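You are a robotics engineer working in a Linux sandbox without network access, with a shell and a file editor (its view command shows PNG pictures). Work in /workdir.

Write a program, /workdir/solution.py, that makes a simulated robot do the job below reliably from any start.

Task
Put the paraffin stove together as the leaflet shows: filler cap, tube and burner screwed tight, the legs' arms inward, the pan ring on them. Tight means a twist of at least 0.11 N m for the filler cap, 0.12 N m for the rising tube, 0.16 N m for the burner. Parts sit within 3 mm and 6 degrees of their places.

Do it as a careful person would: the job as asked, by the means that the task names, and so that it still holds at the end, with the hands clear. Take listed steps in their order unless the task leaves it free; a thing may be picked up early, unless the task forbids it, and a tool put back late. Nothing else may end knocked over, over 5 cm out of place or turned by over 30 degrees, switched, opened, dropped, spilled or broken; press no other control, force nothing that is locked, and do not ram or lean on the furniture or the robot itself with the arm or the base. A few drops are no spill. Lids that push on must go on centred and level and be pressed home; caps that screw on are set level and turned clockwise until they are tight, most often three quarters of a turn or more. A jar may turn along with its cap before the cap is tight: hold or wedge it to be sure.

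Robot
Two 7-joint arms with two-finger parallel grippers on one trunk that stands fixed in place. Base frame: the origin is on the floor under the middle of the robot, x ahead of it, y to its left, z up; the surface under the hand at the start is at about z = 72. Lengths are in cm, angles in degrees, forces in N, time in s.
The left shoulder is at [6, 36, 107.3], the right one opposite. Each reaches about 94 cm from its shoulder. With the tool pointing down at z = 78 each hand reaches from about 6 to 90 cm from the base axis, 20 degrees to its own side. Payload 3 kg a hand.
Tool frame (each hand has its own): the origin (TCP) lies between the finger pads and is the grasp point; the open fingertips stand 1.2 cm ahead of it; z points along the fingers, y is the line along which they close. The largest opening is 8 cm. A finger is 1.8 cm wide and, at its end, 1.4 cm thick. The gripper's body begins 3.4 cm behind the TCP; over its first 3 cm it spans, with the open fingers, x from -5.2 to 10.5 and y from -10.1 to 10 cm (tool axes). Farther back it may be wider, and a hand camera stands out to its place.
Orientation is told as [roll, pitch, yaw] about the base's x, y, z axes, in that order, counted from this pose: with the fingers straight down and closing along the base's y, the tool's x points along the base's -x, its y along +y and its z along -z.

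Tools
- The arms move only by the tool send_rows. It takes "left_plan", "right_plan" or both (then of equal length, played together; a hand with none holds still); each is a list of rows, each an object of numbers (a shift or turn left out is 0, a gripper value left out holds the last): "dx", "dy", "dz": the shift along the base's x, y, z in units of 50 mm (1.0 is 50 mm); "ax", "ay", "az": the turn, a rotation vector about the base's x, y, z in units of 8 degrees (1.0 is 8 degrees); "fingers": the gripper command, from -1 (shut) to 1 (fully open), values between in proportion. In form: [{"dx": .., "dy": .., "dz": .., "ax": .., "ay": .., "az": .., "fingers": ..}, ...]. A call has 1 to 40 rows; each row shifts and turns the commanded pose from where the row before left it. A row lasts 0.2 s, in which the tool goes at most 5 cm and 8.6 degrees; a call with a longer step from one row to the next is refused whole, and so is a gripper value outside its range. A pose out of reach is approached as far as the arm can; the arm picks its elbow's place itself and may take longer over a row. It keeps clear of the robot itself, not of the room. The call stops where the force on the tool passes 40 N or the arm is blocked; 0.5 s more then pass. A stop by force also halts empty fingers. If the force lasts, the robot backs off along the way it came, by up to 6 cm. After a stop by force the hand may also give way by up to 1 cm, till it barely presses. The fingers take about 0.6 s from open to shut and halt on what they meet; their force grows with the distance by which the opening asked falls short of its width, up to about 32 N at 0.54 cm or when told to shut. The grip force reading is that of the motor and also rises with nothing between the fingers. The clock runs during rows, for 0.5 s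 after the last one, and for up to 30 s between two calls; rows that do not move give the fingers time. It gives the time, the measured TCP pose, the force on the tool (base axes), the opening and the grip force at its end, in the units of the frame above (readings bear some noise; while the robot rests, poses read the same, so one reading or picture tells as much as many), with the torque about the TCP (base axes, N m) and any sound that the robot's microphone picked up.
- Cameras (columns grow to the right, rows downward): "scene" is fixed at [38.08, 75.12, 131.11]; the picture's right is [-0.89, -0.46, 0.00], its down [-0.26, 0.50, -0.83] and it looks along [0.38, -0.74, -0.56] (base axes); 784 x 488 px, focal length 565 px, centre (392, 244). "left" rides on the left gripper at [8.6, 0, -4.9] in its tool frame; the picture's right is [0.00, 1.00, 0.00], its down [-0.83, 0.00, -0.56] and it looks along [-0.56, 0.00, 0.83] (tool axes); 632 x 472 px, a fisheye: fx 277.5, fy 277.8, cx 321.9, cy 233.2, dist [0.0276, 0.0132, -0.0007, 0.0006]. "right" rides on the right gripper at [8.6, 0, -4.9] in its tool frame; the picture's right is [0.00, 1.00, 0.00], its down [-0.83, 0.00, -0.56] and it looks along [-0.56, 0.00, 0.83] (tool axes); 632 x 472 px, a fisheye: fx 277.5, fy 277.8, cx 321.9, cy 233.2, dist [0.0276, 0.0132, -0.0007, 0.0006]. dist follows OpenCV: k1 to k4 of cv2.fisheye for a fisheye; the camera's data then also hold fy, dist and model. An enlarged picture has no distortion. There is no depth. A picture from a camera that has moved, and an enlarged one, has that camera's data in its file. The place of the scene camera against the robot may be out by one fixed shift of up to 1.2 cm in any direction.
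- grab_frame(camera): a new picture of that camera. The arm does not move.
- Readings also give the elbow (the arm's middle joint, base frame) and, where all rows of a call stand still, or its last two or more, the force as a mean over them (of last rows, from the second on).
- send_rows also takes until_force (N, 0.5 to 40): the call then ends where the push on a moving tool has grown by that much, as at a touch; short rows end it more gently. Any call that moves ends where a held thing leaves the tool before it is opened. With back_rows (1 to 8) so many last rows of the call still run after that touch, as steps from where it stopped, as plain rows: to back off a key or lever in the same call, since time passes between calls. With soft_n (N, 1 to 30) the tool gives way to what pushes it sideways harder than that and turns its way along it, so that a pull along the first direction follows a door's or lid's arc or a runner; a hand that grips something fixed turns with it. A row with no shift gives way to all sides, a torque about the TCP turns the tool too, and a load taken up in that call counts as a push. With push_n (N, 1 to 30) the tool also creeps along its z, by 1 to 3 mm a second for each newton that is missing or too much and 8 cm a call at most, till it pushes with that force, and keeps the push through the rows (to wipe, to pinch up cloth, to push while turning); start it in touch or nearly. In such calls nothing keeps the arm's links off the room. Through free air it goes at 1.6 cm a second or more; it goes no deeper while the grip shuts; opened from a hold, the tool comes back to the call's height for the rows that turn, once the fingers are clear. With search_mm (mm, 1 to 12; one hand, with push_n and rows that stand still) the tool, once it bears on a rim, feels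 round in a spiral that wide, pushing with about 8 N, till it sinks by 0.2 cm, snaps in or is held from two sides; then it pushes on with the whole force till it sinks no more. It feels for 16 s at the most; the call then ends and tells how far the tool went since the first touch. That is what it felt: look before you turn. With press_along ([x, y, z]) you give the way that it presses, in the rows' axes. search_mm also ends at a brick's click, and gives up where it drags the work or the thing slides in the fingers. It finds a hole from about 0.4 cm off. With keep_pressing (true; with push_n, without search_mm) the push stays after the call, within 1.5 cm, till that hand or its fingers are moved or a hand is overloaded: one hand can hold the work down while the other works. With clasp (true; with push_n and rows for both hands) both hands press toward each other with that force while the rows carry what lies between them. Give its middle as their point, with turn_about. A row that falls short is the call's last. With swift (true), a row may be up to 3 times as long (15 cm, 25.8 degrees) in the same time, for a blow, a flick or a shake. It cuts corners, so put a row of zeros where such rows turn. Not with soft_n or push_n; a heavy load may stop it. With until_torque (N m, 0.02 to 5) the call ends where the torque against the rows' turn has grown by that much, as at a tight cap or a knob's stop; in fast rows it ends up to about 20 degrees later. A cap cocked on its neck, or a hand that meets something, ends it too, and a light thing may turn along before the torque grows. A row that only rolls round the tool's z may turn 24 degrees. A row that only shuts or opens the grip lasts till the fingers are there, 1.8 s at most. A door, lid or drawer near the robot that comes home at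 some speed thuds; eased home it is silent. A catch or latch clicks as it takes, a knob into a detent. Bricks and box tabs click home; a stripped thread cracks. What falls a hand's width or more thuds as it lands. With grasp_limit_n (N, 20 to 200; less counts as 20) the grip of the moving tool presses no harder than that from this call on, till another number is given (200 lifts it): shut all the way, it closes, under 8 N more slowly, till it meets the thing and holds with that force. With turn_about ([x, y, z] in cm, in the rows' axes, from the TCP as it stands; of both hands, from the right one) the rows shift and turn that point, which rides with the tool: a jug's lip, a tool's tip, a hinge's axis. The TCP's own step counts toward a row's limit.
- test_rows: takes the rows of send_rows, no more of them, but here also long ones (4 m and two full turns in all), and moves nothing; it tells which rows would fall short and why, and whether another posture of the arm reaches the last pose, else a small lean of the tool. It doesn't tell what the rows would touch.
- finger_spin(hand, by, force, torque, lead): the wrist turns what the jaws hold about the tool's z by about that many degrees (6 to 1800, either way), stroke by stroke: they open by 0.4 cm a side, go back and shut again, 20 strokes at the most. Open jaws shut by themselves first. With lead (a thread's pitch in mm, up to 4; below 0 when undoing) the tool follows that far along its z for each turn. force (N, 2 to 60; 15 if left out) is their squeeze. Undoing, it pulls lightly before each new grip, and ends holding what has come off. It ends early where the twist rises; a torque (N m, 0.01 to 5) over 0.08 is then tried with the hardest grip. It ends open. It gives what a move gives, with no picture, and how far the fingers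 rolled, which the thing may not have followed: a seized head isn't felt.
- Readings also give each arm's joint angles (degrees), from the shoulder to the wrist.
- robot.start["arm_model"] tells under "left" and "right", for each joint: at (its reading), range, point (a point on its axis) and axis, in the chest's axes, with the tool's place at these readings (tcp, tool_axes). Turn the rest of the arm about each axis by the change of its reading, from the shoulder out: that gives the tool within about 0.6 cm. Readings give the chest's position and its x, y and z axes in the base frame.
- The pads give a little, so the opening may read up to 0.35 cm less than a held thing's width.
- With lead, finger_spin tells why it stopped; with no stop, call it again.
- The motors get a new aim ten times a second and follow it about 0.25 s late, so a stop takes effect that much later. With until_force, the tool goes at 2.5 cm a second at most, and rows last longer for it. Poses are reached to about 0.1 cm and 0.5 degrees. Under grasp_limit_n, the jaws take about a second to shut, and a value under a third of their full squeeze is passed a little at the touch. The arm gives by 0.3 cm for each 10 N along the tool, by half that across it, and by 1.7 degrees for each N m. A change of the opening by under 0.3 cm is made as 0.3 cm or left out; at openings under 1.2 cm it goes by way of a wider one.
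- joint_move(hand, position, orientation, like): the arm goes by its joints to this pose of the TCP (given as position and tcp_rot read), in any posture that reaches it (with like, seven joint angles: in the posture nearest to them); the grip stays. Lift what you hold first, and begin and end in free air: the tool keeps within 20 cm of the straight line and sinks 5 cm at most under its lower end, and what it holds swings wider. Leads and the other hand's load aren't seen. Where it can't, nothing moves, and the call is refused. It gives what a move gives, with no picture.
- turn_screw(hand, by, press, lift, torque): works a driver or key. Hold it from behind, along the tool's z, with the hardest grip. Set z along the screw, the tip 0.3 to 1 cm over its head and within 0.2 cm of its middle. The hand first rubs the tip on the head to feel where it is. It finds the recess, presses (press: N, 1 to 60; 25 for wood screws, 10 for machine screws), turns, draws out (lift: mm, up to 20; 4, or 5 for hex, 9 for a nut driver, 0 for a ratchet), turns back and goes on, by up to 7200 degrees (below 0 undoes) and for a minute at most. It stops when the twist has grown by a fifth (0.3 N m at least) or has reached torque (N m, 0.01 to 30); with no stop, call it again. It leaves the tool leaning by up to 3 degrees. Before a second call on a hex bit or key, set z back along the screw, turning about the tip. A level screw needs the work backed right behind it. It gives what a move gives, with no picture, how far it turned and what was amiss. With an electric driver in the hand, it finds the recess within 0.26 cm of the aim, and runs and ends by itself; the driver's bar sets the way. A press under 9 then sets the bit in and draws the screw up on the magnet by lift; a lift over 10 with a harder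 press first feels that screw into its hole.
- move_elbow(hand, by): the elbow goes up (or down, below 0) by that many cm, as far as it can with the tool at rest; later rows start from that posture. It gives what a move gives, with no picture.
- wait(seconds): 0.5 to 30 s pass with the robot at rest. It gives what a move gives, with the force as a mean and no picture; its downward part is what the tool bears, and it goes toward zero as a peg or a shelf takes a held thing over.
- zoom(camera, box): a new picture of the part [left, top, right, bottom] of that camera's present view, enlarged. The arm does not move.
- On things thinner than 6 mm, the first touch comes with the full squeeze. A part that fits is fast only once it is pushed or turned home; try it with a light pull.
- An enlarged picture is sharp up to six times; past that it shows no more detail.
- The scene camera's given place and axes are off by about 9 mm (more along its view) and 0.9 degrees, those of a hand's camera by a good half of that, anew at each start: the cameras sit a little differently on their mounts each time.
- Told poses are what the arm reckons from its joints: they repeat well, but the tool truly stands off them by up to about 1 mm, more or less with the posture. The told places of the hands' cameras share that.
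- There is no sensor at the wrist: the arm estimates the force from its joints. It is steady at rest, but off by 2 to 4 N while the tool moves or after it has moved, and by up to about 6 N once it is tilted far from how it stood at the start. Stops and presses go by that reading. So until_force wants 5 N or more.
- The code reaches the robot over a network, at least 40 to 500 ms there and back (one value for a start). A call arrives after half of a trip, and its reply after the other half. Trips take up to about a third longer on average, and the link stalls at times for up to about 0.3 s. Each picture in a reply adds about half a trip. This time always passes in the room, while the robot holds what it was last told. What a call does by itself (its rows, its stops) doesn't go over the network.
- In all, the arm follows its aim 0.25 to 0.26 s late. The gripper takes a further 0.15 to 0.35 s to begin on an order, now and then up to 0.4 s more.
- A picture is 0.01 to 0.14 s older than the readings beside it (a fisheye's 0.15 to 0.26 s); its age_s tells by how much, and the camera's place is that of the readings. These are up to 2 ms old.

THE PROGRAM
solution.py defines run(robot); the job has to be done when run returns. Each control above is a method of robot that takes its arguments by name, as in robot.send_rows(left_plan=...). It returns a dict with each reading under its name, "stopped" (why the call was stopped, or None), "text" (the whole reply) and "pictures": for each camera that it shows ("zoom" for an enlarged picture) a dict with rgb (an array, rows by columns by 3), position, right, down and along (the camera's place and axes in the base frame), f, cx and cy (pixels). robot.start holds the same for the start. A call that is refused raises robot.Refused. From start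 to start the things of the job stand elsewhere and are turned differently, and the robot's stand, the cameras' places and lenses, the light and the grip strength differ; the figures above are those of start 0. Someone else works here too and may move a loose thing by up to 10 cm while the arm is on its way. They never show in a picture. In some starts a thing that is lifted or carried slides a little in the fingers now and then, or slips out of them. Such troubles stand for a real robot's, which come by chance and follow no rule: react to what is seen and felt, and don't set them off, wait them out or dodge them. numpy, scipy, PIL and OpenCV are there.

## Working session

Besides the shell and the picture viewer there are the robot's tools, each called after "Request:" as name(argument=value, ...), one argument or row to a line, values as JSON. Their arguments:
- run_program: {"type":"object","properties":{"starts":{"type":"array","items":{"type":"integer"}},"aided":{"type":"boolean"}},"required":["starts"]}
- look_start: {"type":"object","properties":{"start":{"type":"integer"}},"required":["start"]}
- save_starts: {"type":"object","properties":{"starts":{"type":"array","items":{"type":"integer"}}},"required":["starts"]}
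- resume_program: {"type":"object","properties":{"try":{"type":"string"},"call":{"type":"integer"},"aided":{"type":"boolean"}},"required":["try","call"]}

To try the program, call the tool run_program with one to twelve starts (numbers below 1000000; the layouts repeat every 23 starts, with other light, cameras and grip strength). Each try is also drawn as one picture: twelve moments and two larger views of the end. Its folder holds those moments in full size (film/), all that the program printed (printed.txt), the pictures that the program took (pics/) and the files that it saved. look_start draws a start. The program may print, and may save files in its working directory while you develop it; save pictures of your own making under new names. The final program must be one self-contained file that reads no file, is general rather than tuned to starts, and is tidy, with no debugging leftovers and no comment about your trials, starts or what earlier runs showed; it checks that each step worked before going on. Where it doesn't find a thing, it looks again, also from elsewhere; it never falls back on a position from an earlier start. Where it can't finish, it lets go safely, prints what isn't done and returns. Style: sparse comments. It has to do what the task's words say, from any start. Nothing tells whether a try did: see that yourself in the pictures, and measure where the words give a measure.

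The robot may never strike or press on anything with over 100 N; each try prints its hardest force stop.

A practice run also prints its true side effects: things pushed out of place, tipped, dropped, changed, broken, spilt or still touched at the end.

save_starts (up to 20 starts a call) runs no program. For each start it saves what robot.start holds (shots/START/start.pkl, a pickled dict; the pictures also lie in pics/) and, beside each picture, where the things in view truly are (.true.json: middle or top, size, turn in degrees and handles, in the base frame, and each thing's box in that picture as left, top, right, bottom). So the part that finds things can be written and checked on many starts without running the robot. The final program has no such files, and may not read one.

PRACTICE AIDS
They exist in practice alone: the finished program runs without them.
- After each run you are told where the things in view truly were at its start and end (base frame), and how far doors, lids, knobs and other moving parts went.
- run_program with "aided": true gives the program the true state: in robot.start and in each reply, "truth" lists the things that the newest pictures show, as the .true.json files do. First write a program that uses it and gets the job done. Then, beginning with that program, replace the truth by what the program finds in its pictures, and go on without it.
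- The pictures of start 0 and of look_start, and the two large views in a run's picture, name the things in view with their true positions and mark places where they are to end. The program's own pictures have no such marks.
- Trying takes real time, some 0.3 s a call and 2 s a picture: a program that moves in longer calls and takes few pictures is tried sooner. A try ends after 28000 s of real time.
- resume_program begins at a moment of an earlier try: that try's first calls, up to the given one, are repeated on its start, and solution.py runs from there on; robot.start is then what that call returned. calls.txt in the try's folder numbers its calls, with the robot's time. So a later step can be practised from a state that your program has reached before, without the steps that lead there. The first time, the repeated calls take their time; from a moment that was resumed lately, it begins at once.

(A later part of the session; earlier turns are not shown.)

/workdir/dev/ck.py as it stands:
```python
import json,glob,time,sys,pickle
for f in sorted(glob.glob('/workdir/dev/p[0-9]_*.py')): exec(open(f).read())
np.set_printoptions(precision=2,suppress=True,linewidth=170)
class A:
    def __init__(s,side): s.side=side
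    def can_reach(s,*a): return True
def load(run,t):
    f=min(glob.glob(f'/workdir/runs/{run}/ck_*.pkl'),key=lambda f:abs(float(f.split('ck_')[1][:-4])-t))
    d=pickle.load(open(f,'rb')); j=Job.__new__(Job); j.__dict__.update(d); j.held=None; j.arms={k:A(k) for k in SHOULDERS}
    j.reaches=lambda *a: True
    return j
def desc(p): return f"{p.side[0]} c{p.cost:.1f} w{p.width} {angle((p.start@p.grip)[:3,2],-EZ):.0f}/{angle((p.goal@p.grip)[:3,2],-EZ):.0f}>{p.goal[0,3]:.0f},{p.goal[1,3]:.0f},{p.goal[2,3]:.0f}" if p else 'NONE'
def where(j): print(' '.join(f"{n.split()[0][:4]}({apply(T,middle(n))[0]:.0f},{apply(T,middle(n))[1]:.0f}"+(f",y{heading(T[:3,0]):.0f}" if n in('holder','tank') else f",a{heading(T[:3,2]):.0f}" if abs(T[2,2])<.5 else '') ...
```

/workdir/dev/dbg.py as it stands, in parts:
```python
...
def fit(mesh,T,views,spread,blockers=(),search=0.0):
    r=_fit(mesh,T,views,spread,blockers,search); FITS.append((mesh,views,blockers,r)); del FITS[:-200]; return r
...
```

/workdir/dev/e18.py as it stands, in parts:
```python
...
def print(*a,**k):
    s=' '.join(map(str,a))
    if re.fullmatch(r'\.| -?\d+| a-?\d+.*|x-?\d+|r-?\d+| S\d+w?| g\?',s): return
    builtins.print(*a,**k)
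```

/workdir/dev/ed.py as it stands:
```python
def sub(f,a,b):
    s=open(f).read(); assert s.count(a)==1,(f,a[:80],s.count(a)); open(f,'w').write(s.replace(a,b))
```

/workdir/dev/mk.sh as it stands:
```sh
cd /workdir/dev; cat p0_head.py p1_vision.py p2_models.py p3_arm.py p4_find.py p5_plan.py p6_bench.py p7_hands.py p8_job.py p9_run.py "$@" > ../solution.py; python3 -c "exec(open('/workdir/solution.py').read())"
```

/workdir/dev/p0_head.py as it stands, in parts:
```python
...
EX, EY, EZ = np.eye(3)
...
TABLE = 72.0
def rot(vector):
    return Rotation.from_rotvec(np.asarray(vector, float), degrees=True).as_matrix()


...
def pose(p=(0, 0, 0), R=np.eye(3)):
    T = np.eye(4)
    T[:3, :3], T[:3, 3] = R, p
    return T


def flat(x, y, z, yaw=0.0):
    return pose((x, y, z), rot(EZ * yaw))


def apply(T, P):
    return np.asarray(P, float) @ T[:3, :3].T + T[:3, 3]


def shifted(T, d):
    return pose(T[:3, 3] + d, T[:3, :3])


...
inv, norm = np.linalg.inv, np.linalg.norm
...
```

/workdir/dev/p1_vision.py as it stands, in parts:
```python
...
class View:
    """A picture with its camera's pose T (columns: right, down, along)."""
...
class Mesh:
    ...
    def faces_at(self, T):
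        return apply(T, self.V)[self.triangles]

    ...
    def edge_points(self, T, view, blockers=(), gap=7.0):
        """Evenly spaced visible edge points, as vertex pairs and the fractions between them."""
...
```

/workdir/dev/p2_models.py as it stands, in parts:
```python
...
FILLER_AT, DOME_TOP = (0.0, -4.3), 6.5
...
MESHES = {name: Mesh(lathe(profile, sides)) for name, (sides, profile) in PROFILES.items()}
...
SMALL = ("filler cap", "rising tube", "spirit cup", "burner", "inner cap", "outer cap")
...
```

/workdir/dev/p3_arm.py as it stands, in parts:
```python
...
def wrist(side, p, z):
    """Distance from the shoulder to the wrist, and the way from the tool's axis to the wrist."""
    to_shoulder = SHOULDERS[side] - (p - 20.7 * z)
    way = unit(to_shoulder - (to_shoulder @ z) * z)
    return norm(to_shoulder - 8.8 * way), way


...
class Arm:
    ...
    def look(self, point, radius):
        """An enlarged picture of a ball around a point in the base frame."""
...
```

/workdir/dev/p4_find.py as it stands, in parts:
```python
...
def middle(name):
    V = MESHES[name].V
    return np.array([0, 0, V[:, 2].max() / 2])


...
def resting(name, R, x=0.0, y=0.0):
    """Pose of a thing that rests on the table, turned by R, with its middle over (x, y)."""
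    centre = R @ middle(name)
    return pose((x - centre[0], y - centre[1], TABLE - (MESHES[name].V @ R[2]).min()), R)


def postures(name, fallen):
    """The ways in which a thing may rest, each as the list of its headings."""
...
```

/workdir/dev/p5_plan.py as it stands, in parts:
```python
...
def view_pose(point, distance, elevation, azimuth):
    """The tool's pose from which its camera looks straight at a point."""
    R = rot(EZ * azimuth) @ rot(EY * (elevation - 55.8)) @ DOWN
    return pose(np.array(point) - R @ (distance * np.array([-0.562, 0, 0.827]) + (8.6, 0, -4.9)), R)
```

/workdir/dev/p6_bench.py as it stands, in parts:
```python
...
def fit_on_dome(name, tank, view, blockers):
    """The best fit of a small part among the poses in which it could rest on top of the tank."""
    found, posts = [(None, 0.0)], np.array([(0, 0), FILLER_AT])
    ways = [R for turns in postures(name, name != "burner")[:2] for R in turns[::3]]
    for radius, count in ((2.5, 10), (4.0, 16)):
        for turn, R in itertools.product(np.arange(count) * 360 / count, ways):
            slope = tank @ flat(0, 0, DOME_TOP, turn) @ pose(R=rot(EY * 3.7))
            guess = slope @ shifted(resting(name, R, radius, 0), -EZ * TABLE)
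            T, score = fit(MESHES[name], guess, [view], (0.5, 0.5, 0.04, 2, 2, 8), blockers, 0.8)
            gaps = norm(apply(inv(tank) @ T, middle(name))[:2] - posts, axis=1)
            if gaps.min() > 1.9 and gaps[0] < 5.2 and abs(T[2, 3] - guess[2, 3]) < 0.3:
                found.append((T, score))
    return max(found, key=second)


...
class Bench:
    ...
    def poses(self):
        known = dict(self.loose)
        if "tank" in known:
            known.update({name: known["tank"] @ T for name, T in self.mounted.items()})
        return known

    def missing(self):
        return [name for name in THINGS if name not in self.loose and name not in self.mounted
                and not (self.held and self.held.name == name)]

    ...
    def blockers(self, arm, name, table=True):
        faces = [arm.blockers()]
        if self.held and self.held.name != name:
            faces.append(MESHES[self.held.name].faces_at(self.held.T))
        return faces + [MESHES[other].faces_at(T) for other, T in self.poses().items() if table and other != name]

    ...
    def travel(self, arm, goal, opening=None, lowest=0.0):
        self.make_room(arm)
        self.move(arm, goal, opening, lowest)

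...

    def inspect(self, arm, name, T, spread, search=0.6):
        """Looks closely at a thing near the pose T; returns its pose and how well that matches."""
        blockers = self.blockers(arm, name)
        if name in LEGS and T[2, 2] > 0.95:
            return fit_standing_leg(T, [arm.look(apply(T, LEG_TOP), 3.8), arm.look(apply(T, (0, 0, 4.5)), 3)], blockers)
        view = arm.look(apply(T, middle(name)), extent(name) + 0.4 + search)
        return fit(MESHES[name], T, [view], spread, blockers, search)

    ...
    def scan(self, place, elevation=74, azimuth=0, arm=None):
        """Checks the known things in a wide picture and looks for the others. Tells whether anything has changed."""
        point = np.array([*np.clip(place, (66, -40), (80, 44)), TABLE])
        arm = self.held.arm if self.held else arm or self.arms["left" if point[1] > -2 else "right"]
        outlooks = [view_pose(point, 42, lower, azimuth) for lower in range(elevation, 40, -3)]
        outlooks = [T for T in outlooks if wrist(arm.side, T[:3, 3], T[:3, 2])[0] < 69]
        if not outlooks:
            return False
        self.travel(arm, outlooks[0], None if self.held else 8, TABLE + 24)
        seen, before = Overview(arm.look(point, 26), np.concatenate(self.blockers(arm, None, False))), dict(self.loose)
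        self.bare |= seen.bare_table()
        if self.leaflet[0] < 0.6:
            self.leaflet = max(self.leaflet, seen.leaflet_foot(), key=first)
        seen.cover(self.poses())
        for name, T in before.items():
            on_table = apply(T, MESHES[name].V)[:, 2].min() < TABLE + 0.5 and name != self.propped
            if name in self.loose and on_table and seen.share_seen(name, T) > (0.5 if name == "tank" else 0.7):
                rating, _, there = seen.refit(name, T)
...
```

```bash
cd /workdir/dev; cat p8_job.py p9_run.py; cat t37.py; cat dbg.py e11.py e14.py e18.py
```

```text
# ---------------------------------------------------------------- the job

PITCH = {"filler cap": 0.15, "rising tube": 0.125, "burner": 0.125}
PRESS = {"filler cap": 9, "rising tube": 10, "burner": 13}
GRIP_HEIGHT = {"filler cap": 1.45, "rising tube": 2.55, "burner": 3.0}
STROKE = 240
FOOTPRINT = ([((0, 0, 0), 6.2)] + [(S[:3, 3], 1.0) for S in SOCKETS]
             + [(apply(flat(0, 0, 0, 30), (r, 0, 0)), 1.1) for r in (7, 8.6)])


class Job(Hands):
    def __init__(self, robot):
        super().__init__(robot)
        self.tight, self.fetched, self.hemmed_in = set(), set(), set()
        self.work_place, self.bad_places, self.searches = None, [], 0

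    def undone(self):
        return [name for name in ORDER if name not in (self.tight if name in SCREWED else self.mounted)]

    def due(self):
        """The part to fit next; of the legs, the nearest that stands."""
        name, legs = self.undone()[0], [leg for leg in LEGS if leg in self.loose]
        return min(legs, key=lambda leg: self.loose[leg][0, 3] - 50 * self.loose[leg][2, 2]) if name in LEGS else name

    def awkward(self, name):
        """Whether a loose part leaves the arms little choice of how to take it."""
        T = self.loose.get(name)
        return T is not None and (T[2, 2] < 0.5 or min(strain(side, T[:3, 3]) for side in SHOULDERS) > 4
                                  or norm((T - self.loose["tank"])[:2, 3]) < 9 + extent(name) * (name not in LEGS))

    # the tank's place

    def work_places(self):
        """Poses for the tank with their costs and the small things in the way, the best first."""
        tank, todo = self.loose["tank"], self.undone()
        x, y, turn = (a.ravel() for a in np.meshgrid(np.arange(58, 84.0), np.arange(-16, 34.0), (0, -20, 20, -45, 45)))
        moves = np.vstack([np.zeros(3), np.column_stack([x - tank[0, 3], y - tank[1, 3], turn])])

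        def at(point, share=1.0):
            offset = complex(*point[:2]) * np.exp(1j * np.radians(heading(tank[:3, 0]) + share * moves[:, 2]))
            return tank[:2, 3] + share * moves[:, :2] + np.column_stack([offset.real, offset.imag])

        cost = norm(moves[:, :2], axis=1) / 15 + abs(moves[:, 2]) / 90 + moves.any(1)
        nearest_leg = min((self.loose[leg][:3, 3] for leg in LEGS if leg in self.loose), key=norm, default=None)
        sockets = iter(inv(tank) @ S for S in self.seats(LEGS[0]))
        tall = [apply(self.loose[leg], MESHES[leg].cloud) for leg in LEGS if leg in self.loose]
        tall = cKDTree(np.concatenate(tall + [np.zeros((1, 3))])[:, :2])
        unfit = np.zeros(len(moves), bool)
        for name in todo:
            seat = at(next(sockets)[:3, 3] if name in LEGS else SEATS[name])
            source = nearest_leg if name in LEGS else self.poses()[name][:3, 3]
            at_seat = np.array([strain(side, seat) for side in SHOULDERS])
            at_source = np.array([[strain(side, source)] for side in SHOULDERS])
            if name in SCREWED:
                cost += (np.minimum(at_seat, 6) ** 2 / 12 + at_source ** 2 / 100).min(0)
                unfit |= (at_seat.min(0) > 4.5) | (tall.query(seat)[0] < SPIN_RADIUS)
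            else:
                cost += (at_seat ** 2 / 70 + at_source ** 2 / 50).min(0)
        cost += 20 * unfit + 50 * (self.margin()[cells(at((0, 0)))] < 9.5) * moves.any(1)
        for T in self.bad_places:
            cost += 10 * (norm(at((0, 0)) - T[:2, 3], axis=1) < 4)
        blocked = {}
        for name, T in self.loose.items():
            if name != "tank":
                cloud = apply(T, MESHES[name].cloud)
                tree = cKDTree(cloud[cloud[:, 2] < TABLE + 9][::2, :2])
                gaps = [np.min([tree.query(at(c, share), distance_upper_bound=10)[0] - r for c, r in FOOTPRINT], 0)
                        for share in np.linspace(0, 1, 9)]
                blocked[name] = moves.any(1) & ((np.min(gaps, 0) < min(0.7, gaps[0][0] - 0.1)) | (gaps[-1] < 1.5))
                stays = name in (*LEGS, "holder", *self.hemmed_in)
                cost += blocked[name] * (50 if stays else 0.4 if T[2, 2] < 0.5 else 1.6)
        rated, hindrance = [], self.hindrance()
        while cost.min() < 50 and len(rated) < 200 and sum(c < cost.min() for c, *_ in rated) < 10:
            k = cost.argmin()
            goal = nudged(tank, np.r_[moves[k, :2], 0, 0, 0, moves[k, 2]])
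            rated.append((cost[k] + hindrance(goal), goal, [name for name in blocked if blocked[name][k]]))
            cost[norm((moves - moves[k]) * (1, 1, 0.1), axis=1) < 2.5] = np.inf
        return sorted(rated, key=first)[:10]

    def hindrance(self):
        """A function that rates how much the stove, at some pose, keeps the arms from the awkward parts."""
        stove, awkward = [MESHES["tank"].cloud] + [apply(T, MESHES[name].cloud) for name, T in self.mounted.items()], []
        for name in ORDER:
            if self.awkward(name):
                T, due = self.loose[name], name == self.due()
                picks = plans(name, T, [T], self.room(name, "tank", *self.mounted))[:60]
                awkward.append((40 if due else 2, np.concatenate(stove)[::2], picks[::1 if due else 4]))
            if name not in self.mounted and name not in LEGS:
                stove.append(apply(pose(SEATS[name]), MESHES[name].cloud))

        def rate(goal):
            rooms = ((weight, Room(apply(goal, cloud)), picks) for weight, cloud, picks in awkward)
            return sum(weight for weight, room, picks in rooms if all(
                room.cost(p.side, p.start @ p.grip, hand_boxes(p.width + 2.4, BACK_OFF)) == np.inf for p in picks))

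        return rate

    def place_tank(self):
        """Takes one step toward having the tank where the hands can work on it."""
        tank = self.loose["tank"]
        for _, goal, in_the_way in self.work_places():
            if norm(goal - tank) < 0.01:
                self.work_place = goal[:3, 3]
                return
            slide = [nudged(tank, share * np.r_[goal[:3, 3] - tank[:3, 3], rotvec(goal[:3, :3] @ tank[:3, :3].T)])
                     for share in np.linspace(0, 1, 7)]
            room = self.room("tank", *self.mounted, *in_the_way)
            riders = [apply(T, MESHES[name].cloud) for name, T in self.mounted.items()]
            for plan in plans("tank", tank, [goal], room, STEEP + LEANING + SLANTED[:2], riders)[:6]:
                arm, boxes = self.arms[plan.side], hand_boxes(plan.width + 0.6)
                if (all(room.cost(plan.side, T @ plan.grip, boxes) < np.inf for T in slide)
                        and self.reaches(arm, *(T @ plan.grip for T in slide[::3]))):
                    if not in_the_way:
                        return self.drag_tank(plan)
                    lane = np.concatenate([apply(T, MESHES["tank"].cloud[::5]) for T in slide])
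                    if not self.shift(in_the_way[0], lane):
                        self.hemmed_in.add(in_the_way[0])
                    return None
        self.work_place = tank[:3, 3]

    def drag_tank(self, plan):
        if self.take("tank", plan):
            arm = self.held.arm
            try:
                arm.go(shifted(plan.goal, EZ * 0.05) @ inv(self.held.H), step=0.8, turn=3, until_force=18)
            finally:
                self.loose["tank"] = flat(*self.held.T[:2, 3], TABLE, heading(self.held.T[:3, 0]))
                self.release(arm)
            self.scan(plan.goal[:2, 3], arm=arm)
            if "tank" in self.loose and norm((self.loose["tank"] - plan.goal)[:3, 3]) < 1:
                self.work_place = plan.goal[:3, 3]

    # screwing

    def spinner(self, name):
        """An arm that can turn a part through a whole stroke at its seat."""
        room, boxes = self.room(name), hand_boxes(BITES[name][1] + 0.8)
        point = self.seats(name)[0][:3, 3] + EZ * (GRIP_HEIGHT[name] + 0.1)
        for side in sorted(self.arms, key=lambda side: wrist(side, point, -EZ)[0]):
            stroke = [with_roll(side, point, -EZ, ROLL_RANGE[side][1] - 20 - a) for a in range(0, STROKE + 31, 10)]
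            if all(room.cost(side, T, boxes) < np.inf for T in stroke):
                return self.arms[side]
        return None

    def gauge(self, arm, name):
        """Sees how a part stands on its stud; returns how far it has yet to go down, or None if that can't be seen."""
        tank = self.loose["tank"]
        found, score = fit(MESHES["tank"], tank, [arm.look(self.seats(name)[0][:3, 3] - EZ, 5.5)],
                           (0.3, 0.3, 0.06, 0, 0, 0.7), self.blockers(arm, "tank"), 0.45)
        if score < 0.45:
            self.withdraw(arm)
            self.forget("tank")
            raise Trouble("the tank isn't where it was")
        self.loose["tank"] = found
        T, seat = self.poses()[name], self.seats(name)[0]
        view, blockers = arm.look(apply(T, middle(name)), extent(name) + 0.8), self.blockers(arm, name)
        guesses = [shifted(T, EZ * up) @ flat(0, 0, 0, turn) for up in (-0.2, -0.08, 0.05) for turn in (0, 15)]
        T, score = best_fit(MESHES[name], guesses, [view], (0.02, 0.02, 0.2, 0, 0, 8), blockers)
        if score < 0.5:
            return None
        self.mounted[name] = flat(*SEATS[name][:2], T[2, 3] - found[2, 3], heading((inv(found) @ T)[:3, 0]))
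        return T[2, 3] - seat[2, 3]

    def twist(self, arm, name, turn):
        """Turns the gripped part clockwise under a push; returns how far the tank went along."""
        rows = int(np.ceil(abs(turn) / (5 if abs(turn) <= 30 else 15)))
        poses = [nudged(arm.aim, np.r_[0, 0, 0, 0, 0, -turn * k / rows]) for k in range(rows + 1)]
        stopped = arm.follow(poses[:1] + poses, push_n=PRESS[name])
        arm.aim = pose((*poses[-1][:2, 3], arm.T[2, 3]), poses[-1][:3, :3]) if not stopped else arm.T
        tank, part, view = self.loose["tank"], self.poses()[name], arm.frame()
        blockers = [arm.blockers(), MESHES[name].faces_at(part)]
        guesses = [turned(tank, part[:3, 3], -EZ * a) for a in np.linspace(0, turn, int(abs(turn) / 6) + 1)]
        found = best_fit(MESHES["tank"], guesses, [view], (0.15, 0.15, 0.06, 0, 0, 3), blockers)[0]
        along = wrap(heading(tank[:3, 0]) - heading(found[:3, 0]))
        if abs(along) > 1 or norm((found - tank)[:2, 3]) > 0.15:
            self.loose["tank"] = found
        self.mounted[name] = self.mounted[name] @ flat(0, 0, 0, along - turn)
        return along

    def screw(self, arm, name):
        """Turns a part down its thread till the tank, pressed onto the table, turns along or the hardest grip slips."""
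        opening, resistance, slips, turn_left = BITES[name][1] + 0.8, 0.0, 0, (THREAD[name] / PITCH[name] + 3) * 360

        def grip_pose(above=0.0):
            T = self.poses()[name]
            G = with_roll(arm.side, T[:3, 3] + EZ * (GRIP_HEIGHT[name] + above), -EZ, ROLL_RANGE[arm.side][1] - 35)
            return nudged(G, np.r_[0, 0, 0, 0, 0, wrap(heading(T[:3, 0]) - heading(G[:3, 0]), 30)])

        def resists():
            return resistance >= 12 or slips >= 3 or turn_left <= 0

        self.travel(arm, grip_pose(4), opening)
        self.gauge(arm, name)
        for _ in range(16):
            centred = with_roll(arm.side, grip_pose()[:3, 3], -EZ, roll_of(arm.side, arm.aim))
            arm.go(centred, grip_pose(), step=0.5, turn=20)
            free = ((self.gauge(arm, name) or 0) - 0.08) / PITCH[name] * 360
            arm.go(grip_pose())
            arm.settle(grip_pose())
            arm.grip(0, grasp_limit_n=200)
            stroke = STROKE if abs(arm.opening - BITES[name][1]) < 0.4 else 0
            while stroke and not resists():
                turn = min(stroke, 120 if free > 120 and resistance < 2 else 24)
                along = self.twist(arm, name, turn)
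                stroke, free, turn_left = stroke - turn, free - turn, turn_left - turn
                resistance = max(along, resistance + along - 1.5, 0)
                if abs(apply(inv(arm.T), self.poses()[name][:3, 3])[0]) > 0.4:
                    stroke, slips = 0, slips + (free < 480)
            arm.go(shifted(arm.aim, EZ * 0.03 * max(arm.reading("force")[2] - 2, 0)))
            arm.grip(opening)
            if resists():
                break
        gap = self.gauge(arm, name)
        self.withdraw(arm)
        if not resists() or (gap or 0) > 0.2:
            raise Trouble(f"the {name} didn't come tight")
        self.tight.add(name)

    # the whole

    def search(self):
        if not self.survey():
            self.searches += 1
            if "tank" not in self.loose or not (any(self.rescue(name) for name in self.missing() if name in TINTS)
                                                or self.check_dome()):
                raise Trouble("not found: " + ", ".join(self.missing()))

    def check_dome(self):
        """Looks whether a missing part has come to rest on top of the tank."""
        missing, point = self.missing(), self.loose["tank"][:3, 3] + EZ * DOME_TOP
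        arm = self.arms["left" if point[1] > -2 else "right"]
        self.travel(arm, view_pose(point, 28, 64, (-40, 0, 40)[self.searches % 3]), 8, TABLE + 24)
        view = arm.look(point, 8)
        for name in missing:
            if name in SMALL and name in self.upset:
                T, score = fit_on_dome(name, self.loose["tank"], view, self.blockers(arm, name))
                if score > 0.72:
                    self.loose[name] = T
        return self.missing() != missing

    def rescue(self, name):
        """Looks whether a missing part leans on something. If so, lays it flat or slides the tank out of its way."""
        T, score = propped_pose(name, self.overviews(), self.margin() > 0.7)
        if score > 0.45 and not self.lay_flat(name, T):
            self.loose[name], self.propped = T, name
            self.bad_places.append(self.loose["tank"])
            try:
                self.place_tank()
            finally:
                self.forget(name)
                self.propped = None
        return score > 0.45

    def step(self):
        """Does the next thing that the assembly needs."""
        self.check_hold()
        self.free_fingers()
        if self.held:
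            return self.deliver()
        if self.missing():
            return self.search()
        name = self.due()
        if self.work_place is None or norm(self.work_place - self.loose["tank"][:3, 3]) > 3:
            return self.place_tank()
        arm = self.spinner(name) if name in SCREWED else None
        if arm and name in self.mounted:
            return self.screw(arm, name)
        workable = arm or name not in SCREWED
        plan = workable and self.choose(name, self.resting_seats(name), STEEP if name == "pan ring" else TILTS)
        if plan:
            return self.take(name, plan, "tank")
        if (workable or self.awkward(name) and name not in self.fetched) and self.shift(name):
            return self.fetched.add(name)
        T = self.poses()[name]
        for other in SMALL + ("pan ring",):
            if other != name and other in self.loose and workable and not plans(name, T, [T], self.room(name)):
                if plans(name, T, [T], self.room(name, other)) and self.shift(other, apply(T, MESHES[name].cloud)):
                    return None
        if workable and not plans(name, T, [T], self.room(name, "tank", *self.mounted)):
            self.forget(name)
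        else:
            self.work_place = None
            self.bad_places.append(self.loose["tank"])
        raise Trouble(f"there is no way to fit the {name} from here")

    def calibrate(self):
        for arm in self.arms.values():
            if arm.calibrate() < 0.7:
                self.park(arm)
                arm.calibrate()

    def put_aside(self):
        if self.held:
            self.held.base, self.held.tries = None, 1
            self.deliver()


def attempt(action, *arguments):
    """Runs one action; False if it went wrong."""
    try:
        action(*arguments)
    except Exception as trouble:
        print(f"{type(trouble).__name__}: {trouble}")
        return False
    return True


def run(robot):
    job = Job(robot)
    attempt(job.calibrate)
    setbacks = steps = 0
    while job.undone() and setbacks < 16 and steps < 60 and job.searches < 5:
        before = len(job.undone())
        setbacks += not attempt(job.step)
        steps += 1
        if len(job.undone()) < before:
            setbacks = steps = job.searches = 0
    for action in (job.check_hold, job.put_aside, job.put_down_here, job.free_fingers):
        attempt(action)
    for arm in job.arms.values():
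        attempt(job.park, arm)
    print("Not done: " + ", ".join(job.undone()) if job.undone() else "The stove is assembled.")
exec(open('off.py').read())
for run,t,names in (('065_start321',600,SMALL),('065_start311',1300,SMALL),('065_start301',960,SMALL),('065_start306',960,SMALL)):
    d=pickle.load(open(f'/workdir/runs/{run}/zfinal.pkl','rb')); v=View(d,d['T']); j=load(run,t)
    print(run,[(name[:5],round(fit_on_dome(name,j.loose['tank'],v,[MESHES[k].faces_at(S) for k,S in j.poses().items()])[1],2)) for name in names],flush=True)
for x,y in ((58,-16),(70,0),(83,0),(83,20),(78,-2),(70,33)):
    p=np.array([x,y,78.5]); side='left' if y>-2 else 'right'
    print((x,y),[round(wrist(side,(T:=view_pose(p,28,64,a))[:3,3],T[:3,2])[0]) for a in (-40,0,40)],round(T[2,3]),end='; ')
import pickle
from PIL import Image
np.set_printoptions(precision=3,suppress=True,linewidth=170)
def save(name,view,arm=None,items=(),blockers=(),mesh=None):
    d=dict(view.picture); d['T']=view.T
    if arm is not None: d['tool']=arm.T; d['opening']=arm.opening
    d['items']=[(n,T) for n,T in items]; d['blockers']=[np.float32(x) for x in blockers]
    pickle.dump(d,open(name+'.pkl','wb'))
    im=view.rgb.copy()
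    for n,T in items:
        p=Probe(mesh or MESHES[n],T,view,3,blockers)
        if len(p.P):
            st,pl=p.peaks(); q=(st*np.exp(-.5*(pl/1.5)**2)).max(1)
            for uv,s in zip(p.uv,q): cv2.circle(im,tuple(np.rint(uv*16).astype(int)),14,(0,255,0) if s>.4 else (255,0,0),-1,cv2.LINE_AA,4)
    Image.fromarray(im).save(name+'.png')
def show(a,tag=''):
    L=a.readings; h=a.side
    print(tag,'t',L['time_s'],'p',L[h+'_position'],'rot',L[h+'_tcp_rot'],'F',L[h+'_force'],'T',L[h+'_ft_torque'],'open',L[h+'_opening'],'gf',L[h+'_grasp_force'],'q7',L[h+'_joint angles'][6])
def extra(reply):
    return [l for l in reply['text'].split('\n') if not l.startswith(('left_','right_','chest','time_s'))]
def truth(readings,name): return [t for t in readings['truth'] if t['name']==name]
def tank_truth(t):
    T=flat(t['centre'][0],t['centre'][1],72,t['yaw']); return T@pose((-.64,-.85,0))
def down(p,yaw=0): return pose(p,rot(EZ*yaw)@DOWN)
import time
NM={'inner cap':'inner burner cap','outer cap':'outer burner cap','tank':'stove tank','holder':'leg holder',**dict.fromkeys(LEGS,'stove leg')}
RD={}
def true_of(name,T):
    off={'tank':(.64,.85,4),**dict.fromkeys(LEGS,(-1.45,0,8))}.get(name,middle(name))
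    p=apply(T,off); c=[t for t in RD['r'].get('truth',[]) if t['name']==NM.get(name,name)]
    if not c: return None
    t=min(c,key=lambda t:norm(t['centre']-p)); return t,p-t['centre']
def err(name,T):
    r=true_of(name,T)
    if r is None: return ''
    t,e=r; s='e(%d,%d,%d)'%tuple(np.rint(e*10))
    if name in LEGS or name=='tank': s+='y%.0f'%wrap(heading(T[:3,0])-t['yaw'])
    return s
def report(b):
    print('; '.join(f"{n.split()[0]} {err(n,T)}" for n,T in b.poses().items()))
_fit=fit; FITS=[]
def fit(mesh,T,views,spread,blockers=(),search=0.0):
    r=_fit(mesh,T,views,spread,blockers,search); FITS.append((mesh,views,blockers,r)); del FITS[:-200]; return r
def snap(tag,k=-1):
    mesh,views,bl,(T,s)=FITS[k]; n=([n for n,m in MESHES.items() if m.V is mesh.V]+['tank'])[0]
    for i,v in enumerate(views): save(f"{tag}{'_%d'%i if i else ''}",v,None,[(n,T)],bl,mesh)
def setup(b):
    RD['r']=b.arms['left'].readings
    class D(dict):
        def __setitem__(s,n,T):
            ks=[k for k,f in enumerate(FITS) if f[3][0] is T]
            if ks and RD.get('verbose',1):
                print(f"  {n} {FITS[ks[-1]][3][1]:.2f} {err(n,T)}",end=''); RD['n']=RD.get('n',0)+1; snap(f"s{RD['n']:03d}_{n.split()[0]}",ks[-1])
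            dict.__setitem__(s,n,T)
    b.loose=D(b.loose)

import glob,os
def rel(name):
    t={t['name']:t for t in RD['r'].get('truth',[])}
    if 'stove tank' not in t or NM.get(name,name) not in t: return ''
    a,b=t['stove tank'],t[NM.get(name,name)]
    return f"[y{a['yaw']:.0f} foot{b['foot_top_z'][0]} t{b['tilt']} r{wrap(b['yaw']-a['yaw']):.0f}]"
def checkpoint(b):
    d={k:(dict(v) if isinstance(v,dict) else v) for k,v in b.__dict__.items() if not callable(v) and k not in('arms','held','recent')}
    d['held']=b.held and dict(b.held.__dict__,arm=b.held.arm.side)
    d['arms']={s:(a.mount,a.aim) for s,a in b.arms.items()}
    d['where']=RD['r']['left_position']+RD['r']['right_position']
    pickle.dump(d,open(f"ck_{RD['r']['time_s']:.1f}.pkl",'wb'))
def restore(b,start):
    c=[(abs(float(f.split('ck_')[1][:-4])-start['time_s']),-os.path.getmtime(f),f) for f in glob.glob('/workdir/runs/*/ck_*.pkl')]
    for _,_,f in sorted(c)[:30]:
        d=pickle.load(open(f,'rb'))
        if norm(np.array(d['where'])-np.array(list(start['left_position'])+list(start['right_position'])))<.3: break
    else: raise SystemExit('no checkpoint')
    for s,(m,aim) in d.pop('arms').items(): b.arms[s].mount,b.arms[s].aim=m,aim
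    h=d.pop('held'); d.pop('where')
    for k,v in d.items():
        if k=='loose': dict.update(b.loose,v)
        else: setattr(b,k,v)
    if h: b.held=Held.__new__(Held); b.held.__dict__.update(h,arm=b.arms[h['arm']])
def trace(b):
    def hook(n,after):
        f=getattr(b,n)
        def g(*a,**k):
            RD['f0']=len(FITS) and FITS[-1]; RD['H']=b.held and b.held.H.copy()
            r=f(*a,**k); after(r,*a,**k); return r
        setattr(b,n,g)
    def num(): RD['n']=RD.get('n',0)+1; return f"s{RD['n']:03d}"
    def P(s): print(s,end='')
    def took(r,name,p,*a):
        a=b.arms[p.side]; P(f"\n[{RD['r']['time_s']:.0f}] {name[:6]} {p.side[0]} c{p.cost:.0f} {angle((p.start@p.grip)[:3,2],-EZ):.0f}/{angle((p.goal@p.grip)[:3,2],-EZ):.0f}>{p.goal[0,3]:.0f},{p.goal[1,3]:.0f},{p.goal[2,3]:.0f}"+(f" L{max(f[3][1] for f in FITS[-5:] if f[1] is FITS[-1][1])*100:.0f}"+(f" F{a.squeeze:.0f}" if name=='filler cap' else f" w{a.opening*100:.0f}/{a.squeeze:.0f}" if name in LEGS else '') if r else ' False'))
    hook('take',took)
    def measured(r):
        h=b.held; k=[i for i,f in enumerate(FITS) if f[3][0] is h.H][-1]; d=inv(RD['H'])@h.H; p=apply(inv(RD['H']),(0,0,0))
        P(f" H{FITS[k][3][1]*100:.0f}"+(e if any(c in (e:=err(h.name,h.T)) for c in '23456789') else '')+(f" d{norm(apply(h.H,p)):.1f}/{norm(rotvec(d)):.0f}" if norm(apply(h.H,p))>.25 or norm(rotvec(d))>2.5 else '')); snap(num()+'_held',k)
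    hook('measure',measured)
    hook('lower',lambda r,*a,**k: abs(r)>.1 and P(f" gap{r:.2f}"))
    hook('sight',lambda r,*a: (P(f" S{FITS[-1][3][1]*100:.0f}{'w' if FITS[-1][0].focus[1]>5 else ''}"),snap(num()+'_sight')))
    def confirmed(r,arm,name,goal,base,sure):
        k=max(range(-5,0),key=lambda k:FITS[k][3][1] if FITS[k][1] is FITS[-1][1] else 0); T,q=FITS[k][3]; o=inv(goal)@T
        if r or sure<.7: P(f" C{q*100:.0f}"+(f" {norm(o[:2,3]):.2f},{o[2,3]:.2f},{angle(o[:3,2],EZ):.0f}" if norm(o[:3,3])>.17 or angle(o[:3,2],EZ)>3.5 else '')+('' if name in b.mounted else ' LOOSE')); snap(num()+'_put',k)
    hook('find_on',confirmed)
    hook('gauge',lambda r,arm,name: P(f" {r*100:.0f}" if r is not None and r<.12 else ' g?' if r is None else '.'))
    hook('twist',lambda r,arm,name,turn: (abs(r)>1.5 and P(f" a{r:.0f}"+(f"/{turn}" if turn!=24 else '')), abs(x:=apply(inv(arm.T),b.poses()[name][:3,3])[0])>.3 and P(f"x{x*10:.0f}"), abs(r)>1.5 and name=='filler cap' and P(rel(name).split(' ')[-1][:-1])))
    hook('rescue',lambda r,name: P(f" RESCUE {name} {r}"))
    hook('put_down_here',lambda r: 0)
    f1=b.lose
    def lose(n,T): P(f" !{n[:6]}"); f1(n,T)
    b.lose=lose
    f0=b.forget
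    def forget(n): P(f" -{n[:6]}"); f0(n)
    b.forget=forget
_follow=Arm.follow
def follow(self,poses,opening=None,**o):
    s=_follow(self,poses,opening,**o)
    x=[l for l in extra(self.readings) if any(w in l for w in ('sound','hear','click','crack','thud'))]
    if x: print(' SOUND',x,end='')
    if s and o.get('until_force',99)>=10: print(f" STOP[{self.readings['time_s']:.0f}] {s.split(': ',1)[-1][:26]} left{np.round(poses[-1][:3,3]-self.T[:3,3],1)}",end='')
    return s
Arm.follow=follow

_pp=propped_pose
def propped_pose(name,ov,us):
    T,s=_pp(name,ov,us); print(f"\n propped {name} {s:.2f}",'' if T is None else f"{apply(T,middle(name)).round(1)} t{angle(T[:3,2],EZ):.0f} {err(name,T)}",end=''); return T,s

import traceback
_init=Job.__init__
def init(b,robot):
    _init(b,robot); setup(b); trace(b); RD['verbose']=0; RD['b']=b
    if robot.start['time_s']>0: restore(b,robot.start); b.calibrate=lambda: None
    step=b.step
    def st(): checkpoint(b); return step()
    b.step=st
Job.__init__=init
def attempt(action,*a):
    try: action(*a)
    except Exception as t:
        print(f" TROUBLE[{RD['r']['time_s']:.0f}]",str(t).split(': ',1)[-1].replace('the ','')[:36],end=';')
        if not isinstance(t,Trouble): traceback.print_exc(-3)
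        RD['bad']=RD.get('bad',0)+1
        if FITS: snap(f"trouble{RD['bad']}")
        if RD['bad']>RD.get('patience',9): RD['b'].searches=99
        return False
    return True
_run=run
def run(robot):
    _run(robot); b=RD['b']
    if 'truth' in RD['r'] and 'tank' in b.loose:
        a=b.arms['left']; b.travel(a,view_pose(b.loose['tank'][:3,3]+EZ*10,36,55,0),8,TABLE+24); v=a.look(b.loose['tank'][:3,3]+EZ*9,12); save('zfinal',v)
        th=RD['r']['truth']; t=truth(RD['r'],'stove tank')
        if t:
            T=tank_truth(t[0]); out=[]
            for x in th:
                n={v:k for k,v in NM.items()}.get(x['name'],x['name']); p=apply(inv(T),x['centre'])
                if n in LEGS:
                    S=min(SOCKETS,key=lambda S:norm(S[:2,3]-p[:2])); e=apply(inv(S),p)-(-1.45,0,8); norm(e)<3 and out.append('leg(%d,%d,%d)'%tuple(np.rint(e*10))+f"t{x['tilt']}")
                elif n in SEATS:
                    e=p-SEATS[n]-middle(n)
                    if (norm(e)>0.17 or x['tilt']>0 or n=='pan ring') and (norm(e)<3 or n in b.mounted): out.append(n[:3]+'(%d,%d,%d)'%tuple(np.rint(e*10))+f"t{x['tilt']}")
            print('TRUE',' '.join(out))
        b.park(a)
# practice only: lets go of parts at random points of their way
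DROP=dict(parts=SMALL,p=0.7,only=True)
_init2=Job.__init__
def init2(b,robot):
    _init2(b,robot); rng=np.random.default_rng(int(abs(robot.start['left_position'][0])*1000)); done=set(); carry=b.carry; RD['patience']=24
    if DROP['only']:
        und=b.undone; b.undone=lambda: [n for n in und() if n in DROP['parts']]
    def dropping(goal,height):
        h=b.held
        if h.name in DROP['parts'] and h.name not in done and h.base=='tank':
            done.add(h.name)
            if rng.random()<DROP['p']:
                arm=h.arm; b.make_room(arm); G=shifted(goal,EZ*height)@inv(h.H); A,B=b.way(arm,G,arm.opening,0)
                path=arm.between(arm.aim,A,1)+arm.between(A,B,2)+arm.between(B,G,1); k=int(rng.integers(len(path)))
                arm.follow(path[:k+1]); c=apply(h.T,middle(h.name)); arm.grip(min(8,arm.opening+2.5)); arm.grip(8); 
                print(f" LETGO@{c[0]:.0f},{c[1]:.0f},{c[2]:.0f}",end=''); b.check_hold()
        return carry(goal,height)
    b.carry=dropping
    ident=b.search
    def search():
        m=b.missing(); ident()
        for n in m:
            if n in b.loose and n in b.upset: T=b.loose[n]; c=apply(T,middle(n)); print(f" found({c[0]:.0f},{c[1]:.0f},t{angle(T[:3,2],EZ):.0f}){err(n,T)}",end='')
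    b.search=search
Job.__init__=init2

# practice only: terse trace
import builtins,re
def print(*a,**k):
    s=' '.join(map(str,a))
    if re.fullmatch(r'\.| -?\d+| a-?\d+.*|x-?\d+|r-?\d+| S\d+w?| g\?',s): return
    builtins.print(*a,**k)
```

```bash
cd /workdir/dev; cat off.py | head -40; cat > t38.py <<'EOF'
exec(open('off.py').read())
import time
def cand(name, tank, view, blockers):
    found, posts = [], np.array([(0, 0), FILLER_AT])
    ways = [R for turns in postures(name, name != "burner")[:2] for R in turns[::3]]
    for radius, count in ((2.5, 10), (4.0, 16)):
        for turn, R in itertools.product(np.arange(count) * 360 / count, ways):
            slope = tank @ flat(0, 0, DOME_TOP, turn) @ pose(R=rot(EY * 3.7))
            guess = slope @ shifted(resting(name, R, radius, 0), -EZ * TABLE)
            T, score = fit(MESHES[name], guess, [view], (0.5, 0.5, 0.04, 2, 2, 8), blockers, 0.8)
            gaps = norm(apply(inv(tank) @ T, middle(name))[:2] - posts, axis=1)
            if gaps.min() > 1.9 and gaps[0] < 5.2 and abs(T[2, 3] - guess[2, 3]) < 0.3 and score>.5:
                n=[len(MESHES[name].edge_points(T,view,b,3.0)[0]) for b in (blockers,())]
                found.append((round(score,2),round(n[0]/n[1],2),n[0],round(T[2,2],1)))
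    found.sort(reverse=True)
    return found[:1],[f for f in found if f[1]>.7][:1]
import sys
run,t=sys.argv[1],int(sys.argv[2])
d=pickle.load(open(f'/workdir/runs/{run}/zfinal.pkl','rb')); v=View(d,d['T']); j=load(run,t)
print(run,list(j.mounted))
for name in SMALL:
    t0=time.time()
    print(run,name,cand(name,j.loose['tank'],v,[MESHES[k].faces_at(S) for k,S in j.poses().items()]),round(time.time()-t0),flush=True)
EOF
nproc; (for a in "065_start321 600" "065_start311 1300" "065_start301 960" "065_start306 960"; do OMP_NUM_THREADS=1 OPENBLAS_NUM_THREADS=1 timeout 500 python3 t38.py $a > "/tmp/t38_${a%% *}.txt" 2>&1 & done; wait); cat /tmp/t38_*.txt | sed 's/np.float64//g'
```

```text
exec(open('ck.py').read())
from PIL import Image
exec(open('dbg.py').read().split('def show')[0])
def pic(run,n,j=None):
    """an Overview-ready View from a saved zoom, camera corrected with the checkpoint's mount"""
    d=json.load(open(f'/workdir/runs/{run}/pics/{n:03d}_zoom.json')); d['rgb']=np.array(Image.open(f'/workdir/runs/{run}/pics/{n:03d}_zoom.png').convert('RGB'))
    return d,pose(d['position'],Rotation.from_matrix(np.column_stack([d['right'],d['down'],d['along']])).as_matrix())
NOM=pose((8.6,0,-4.9),np.column_stack([(0,1,0),(-.827,0,-.562),(-.562,0,.827)]))
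def view(run,n,mounts,side):
    d,C=pic(run,n); tool=C@inv(NOM); v=View(d,tool@mounts[side][0]); v.tool=tool; return v
def mounts(run,t):
    f=min(glob.glob(f'/workdir/runs/{run}/ck_*.pkl'),key=lambda f:abs(float(f.split('ck_')[1][:-4])-t)); return pickle.load(open(f,'rb'))['arms']
2
065_start301 ['filler cap', 'rising tube', 'spirit cup', 'burner', 'inner cap']
065_start301 filler cap ([(0.77, 0.13, 14, (0.0))], []) 8
065_start301 rising tube ([(0.6, 0.12, 21, (0.1))], []) 14
065_start301 spirit cup ([(0.72, 0.09, 19, (0.1))], []) 18
065_start301 burner ([(0.59, 0.14, 35, (1.0))], []) 2
065_start301 inner cap ([(0.76, 0.08, 10, (0.0))], []) 10
065_start301 outer cap ([(0.71, 0.26, 28, (0.0))], []) 10
065_start306 ['filler cap', 'rising tube', 'spirit cup', 'burner', 'inner cap']
065_start306 filler cap ([(0.92, 0.25, 22, (-0.0))], []) 8
065_start306 rising tube ([(0.95, 0.08, 16, (-0.0))], []) 15
065_start306 spirit cup ([(0.9, 0.1, 27, (1.0))], []) 18
065_start306 burner ([(0.57, 0.3, 73, (1.0))], []) 2
065_start306 inner cap ([(0.86, 0.11, 16, (-0.0))], []) 10
065_start306 outer cap ([(0.87, 0.21, 22, (0.1))], []) 10
065_start311 ['filler cap', 'rising tube', 'spirit cup']
065_start311 filler cap ([(0.88, 0.17, 17, (-0.0))], []) 8
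065_start311 rising tube ([(0.67, 0.1, 19, (0.0))], []) 15
065_start311 spirit cup ([(0.9, 0.07, 17, (-0.1))], []) 19
065_start311 burner ([], []) 2
065_start311 inner cap ([(0.75, 0.1, 12, (-0.0))], []) 10
065_start311 outer cap ([(0.58, 0.09, 17, (0.0))], [(0.53, 0.9, 104, (-0.0))]) 10
065_start321 []
065_start321 filler cap ([(0.82, 1.0, 112, (1.0))], [(0.82, 1.0, 112, (1.0))]) 11
065_start321 rising tube ([(0.5, 0.9, 172, (1.0))], [(0.5, 0.9, 172, (1.0))]) 18
065_start321 spirit cup ([], []) 21
065_start321 burner ([], []) 3
065_start321 inner cap ([(0.56, 1.0, 138, (1.0))], [(0.56, 1.0, 138, (1.0))]) 11
065_start321 outer cap ([], []) 6
```

```bash
cd /workdir/dev; cat > /tmp/edit1.py <<'EOF'
exec(open('ed.py').read())
sub('p6_bench.py','''    found, posts = [(None, 0.0)], np.array([(0, 0), FILLER_AT])
''','''    found, posts, mesh = [(None, 0.0)], np.array([(0, 0), FILLER_AT]), MESHES[name]
''')
sub('p6_bench.py','''            T, score = fit(MESHES[name], guess, [view], (0.5, 0.5, 0.04, 2, 2, 8), blockers, 0.8)
            gaps = norm(apply(inv(tank) @ T, middle(name))[:2] - posts, axis=1)
            if gaps.min() > 1.9 and gaps[0] < 5.2 and abs(T[2, 3] - guess[2, 3]) < 0.3:
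''','''            T, score = fit(mesh, guess, [view], (0.5, 0.5, 0.04, 2, 2, 8), blockers, 0.8)
            gaps = norm(apply(inv(tank) @ T, middle(name))[:2] - posts, axis=1)
            shown, whole = (len(mesh.edge_points(T, view, hiding)[0]) for hiding in (blockers, ()))
            if gaps.min() > 1.9 and gaps[0] < 5.2 and abs(T[2, 3] - guess[2, 3]) < 0.3 and shown > 0.7 * whole:
''')
sub('p6_bench.py','''        outlooks = [view_pose(point, 42, lower, azimuth) for lower in range(elevation, 40, -3)]
        outlooks = [T for T in outlooks if wrist(arm.side, T[:3, 3], T[:3, 2])[0] < 69]
        if not outlooks:
            return False
        self.travel(arm, outlooks[0], None if self.held else 8, TABLE + 24)
        seen, before''','''        if not self.face(arm, point, 42, elevation, azimuth):
            return False
        seen, before''')
sub('p6_bench.py','''    def inspect(self, arm, name, T, spread, search=0.6):
''','''    def face(self, arm, point, distance, elevation, azimuth):
        """Turns the hand's camera on a point, from lower down if the arm can't reach. False if that fails, too."""
        outlooks = [view_pose(point, distance, lower, azimuth) for lower in range(elevation, 40, -3)]
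        outlooks = [T for T in outlooks if wrist(arm.side, T[:3, 3], T[:3, 2])[0] < 69]
        if outlooks:
            self.travel(arm, outlooks[0], None if self.held else 8, TABLE + 24)
        return bool(outlooks)

    def inspect(self, arm, name, T, spread, search=0.6):
''')
sub('p8_job.py','''        self.travel(arm, view_pose(point, 28, 64, (-40, 0, 40)[self.searches % 3]), 8, TABLE + 24)
        view = arm.look(point, 8)
        for name in missing:
            if name in SMALL and name in self.upset:
                T, score = fit_on_dome(name, self.loose["tank"], view, self.blockers(arm, name))
                if score > 0.72:
                    self.loose[name] = T
        return self.missing() != missing
''','''        lost = [name for name in missing if name in SMALL and name in self.upset]
        if lost and self.face(arm, point, 32, 64, (-40, 0, 40)[self.searches % 3]):
            view = arm.look(point, 8)
            for name in lost:
                T, score = fit_on_dome(name, self.loose["tank"], view, self.blockers(arm, name))
                if score > 0.72:
                    self.loose[name] = T
        return self.missing() != missing
''')
EOF
python3 /tmp/edit1.py; sh mk.sh dbg.py e11.py e18.py; cat > t39.py <<'EOF'
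exec(open('off.py').read())
for x,y in ((58,-16),(70,0),(83,0),(83,20),(78,-2),(70,33)):
    p=np.array([x,y,78.5]); side='left' if y>-2 else 'right'
    out=[]
    for a in (-40,0,40):
        o=[(e,round(T[2,3])) for e in range(64,40,-3) if wrist(side,(T:=view_pose(p,32,e,a))[:3,3],T[:3,2])[0]<69]
        out.append(o[:1])
    print((x,y),out)
EOF
python3 t39.py; awk 'length>120' p*.py; tail -5 /workdir/runs/065_start321/calls.txt; sed -n 60,70p /workdir/runs/065_start321/calls.txt | cut -c1-150
```

```text
(58, -16) [[(64, 101)], [(64, 101)], [(64, 101)]]
(70, 0) [[(64, 101)], [(64, 101)], [(64, 101)]]
(83, 0) [[(55, 100)], [(55, 100)], []]
(83, 20) [[(64, 101)], [(64, 101)], [(61, 101)]]
(78, -2) [[(55, 100)], [(61, 101)], [(61, 101)]]
(70, 33) [[(64, 101)], [(64, 101)], [(64, 101)]]
300 602.5 s send_rows
301 603.9 s send_rows
302 607.6 s send_rows
303 608.1 s zoom
304 612.4 s send_rows
60 124.8 s send_rows
61 125.9 s send_rows
62 127.1 s send_rows
63 128.7 s send_rows
64 130.4 s send_rows
65 131.0 s test_rows
66 134.6 s send_rows
67 136.2 s send_rows
68 137.9 s send_rows
69 141.1 s send_rows
70 146.9 s send_rows
```

Request:
resume_program(
  try="065_start321",
  call=68,
  aided=true,
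)

```text
start 321: the program ran to its end; ended at 1501 s after 717 calls; force stops 0; side effects: none; picture: runs/067_start321/film.png
truly, at the start (base frame, cm): stove tank middle [65.3, -6.4, 76.0], turned 55.0 degrees; stove leg middle [72.8, -20.4, 80.8], turned -94.0 degrees; stove leg middle [78.3, -20.8, 80.8], turned -94.0 degrees; stove leg middle [83.8, -21.2, 80.8], turned -94.0 degrees; pan ring middle [86.6, -34.4, 72.4], turned 1.0 degrees; spirit cup middle [77.3, 15.8, 72.6], turned 40.0 degrees; inner burner cap middle [66.2, 22.5, 72.6], turned 147.0 degrees; outer burner cap middle [87.1, 19.0, 72.9], turned -85.0 degrees; filler cap middle [62.0, 12.9, 72.7], turned -35.0 degrees; rising tube middle [84.7, -2.3, 73.1], turned -177.0 degrees; burner middle [69.8, 15.4, 74.0], turned 90.0 degrees; leg holder middle [78.5, -22.2, 73.8], turned -94.0 degrees
truly, at the end (base frame, cm): stove tank middle [68.2, 4.9, 76.0], turned -9.0 degrees; stove leg middle [71.6, 0.5, 82.0], turned -39.0 degrees; stove leg middle [62.2, 2.1, 82.0], turned -159.0 degrees; stove leg middle [68.3, 9.7, 82.0], turned 81.0 degrees; pan ring middle [67.4, 4.2, 89.6], turned -13.0 degrees; spirit cup middle [67.4, 4.2, 83.0], turned 84.0 degrees; inner burner cap middle [67.4, 4.2, 86.6], turned 132.0 degrees; outer burner cap middle [67.4, 4.2, 86.8], turned -70.0 degrees; filler cap middle [66.7, -0.1, 79.9], turned -122.0 degrees; rising tube middle [67.4, 4.2, 81.4], turned 134.0 degrees; burner middle [67.4, 4.2, 84.7], turned 82.0 degrees

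[294] filler r c3 6/0>69,2,80 L81 F31 H86 C83
[532] rising r c6 38/52>67,5,80 L76 H81 d0.1/5 C82
[848] spirit l c2 10/10>67,4,82 L90 H85 C92
[901] burner l c1 10/10>67,4,83 L89 H83 C87
[1157] inner  l c3 0/0>67,4,86 L81 H90 C88
[1206] outer  l c4 18/18>67,4,86 L90 H70 C88
[1258] third  r c1 2/0>73,-0,74 L80 w385/31 H81 gap0.10 C88
[1322] second r c1 2/0>61,2,74 L87 w383/31 H80 gap0.11 C84
[1384] first  r c2 2/0>68,11,74 L86 w385/31 H87 gap0.15 C87
[1455] pan ri r c1 0/0>67,4,89 L84 H88 H86 C83The stove is assembled.
TRUE leg(0,-2,0)t2 leg(0,0,0)t1 leg(0,0,0)t0 pan(0,0,0)t0
```

Request:
resume_program(
  try="065_start316",
  call=234,
  aided=true,
)

```text
start 316: the program ran to its end; ended at 1349 s after 653 calls; force stops 0; side effects: none; picture: runs/068_start316/film.png
truly, at the start (base frame, cm): stove tank middle [70.3, -2.1, 76.0], turned 2.0 degrees; stove leg middle [78.7, -14.8, 80.8], turned -94.0 degrees; stove leg middle [84.2, -15.3, 80.8], turned -94.0 degrees; stove leg middle [89.6, -15.7, 80.8], turned -94.0 degrees; pan ring middle [69.0, -34.4, 72.4], turned -113.0 degrees; spirit cup middle [87.0, 41.5, 72.6], turned 72.0 degrees; inner burner cap middle [76.4, 21.6, 72.6], turned 120.0 degrees; outer burner cap middle [81.7, 14.9, 72.9], turned -125.0 degrees; filler cap middle [82.0, 22.8, 72.7], turned -171.0 degrees; rising tube middle [72.5, 14.4, 73.1], turned 135.0 degrees; burner middle [63.2, 15.1, 74.0], turned 41.0 degrees; sheave middle [61.5, -66.5, 72.8], turned -90.0 degrees; sheave middle [61.5, -76.5, 72.8], turned -90.0 degrees
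truly, at the end (base frame, cm): stove tank middle [66.0, 17.8, 76.0], turned -56.0 degrees; stove leg middle [65.4, 12.4, 82.0], turned -86.0 degrees; stove leg middle [59.9, 20.1, 82.0], turned 154.0 degrees; stove leg middle [69.5, 20.9, 82.0], turned 35.0 degrees; pan ring middle [64.9, 17.7, 89.6], turned -38.0 degrees; spirit cup middle [64.9, 17.8, 83.0], turned 31.0 degrees; outer burner cap middle [65.0, 17.8, 86.8], turned -170.0 degrees; filler cap middle [61.4, 15.4, 79.9], turned 123.0 degrees; rising tube middle [64.9, 17.8, 81.4], turned 68.0 degrees; burner middle [64.9, 17.8, 84.7], turned 3.0 degrees
 -pan ri
[448] filler l c4 38/52>63,14,80 L94 F44 H78 d0.1/5 C96
[596] rising l c3 38/52>64,18,80 L86 H83 C86 -outer 
[776] spirit l c1 18/18>65,18,82 L87 H87 C90
[817] burner l c0 0/0>65,18,83 L90 H81 C80
[1022] inner  l c4 10/10>65,18,86 L81 H88 C92
[1062] outer  l c4 10/10>65,18,86 L88 H76 C83
[1102] second r c1 5/0>66,11,74 L83 w384/43 H84 C84
[1152] third  r c3 4/0>59,21,74 L89 w384/43 H84 C84
[1204] first  r c2 28/26>79,-16,73 L87 w385/43 H83 gap-0.11 C89 LOOSE
[1259] first  l c5 37/36>71,22,74 L77 w385/44 H84 gap0.14 C64
[1315] pan ri r c0 0/0>65,18,89 L85 H88 H83 C81The stove is assembled.
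TRUE leg(-1,1,0)t1 leg(-1,2,0)t2 leg(-1,0,0)t1 pan(1,-1,0)t0
```

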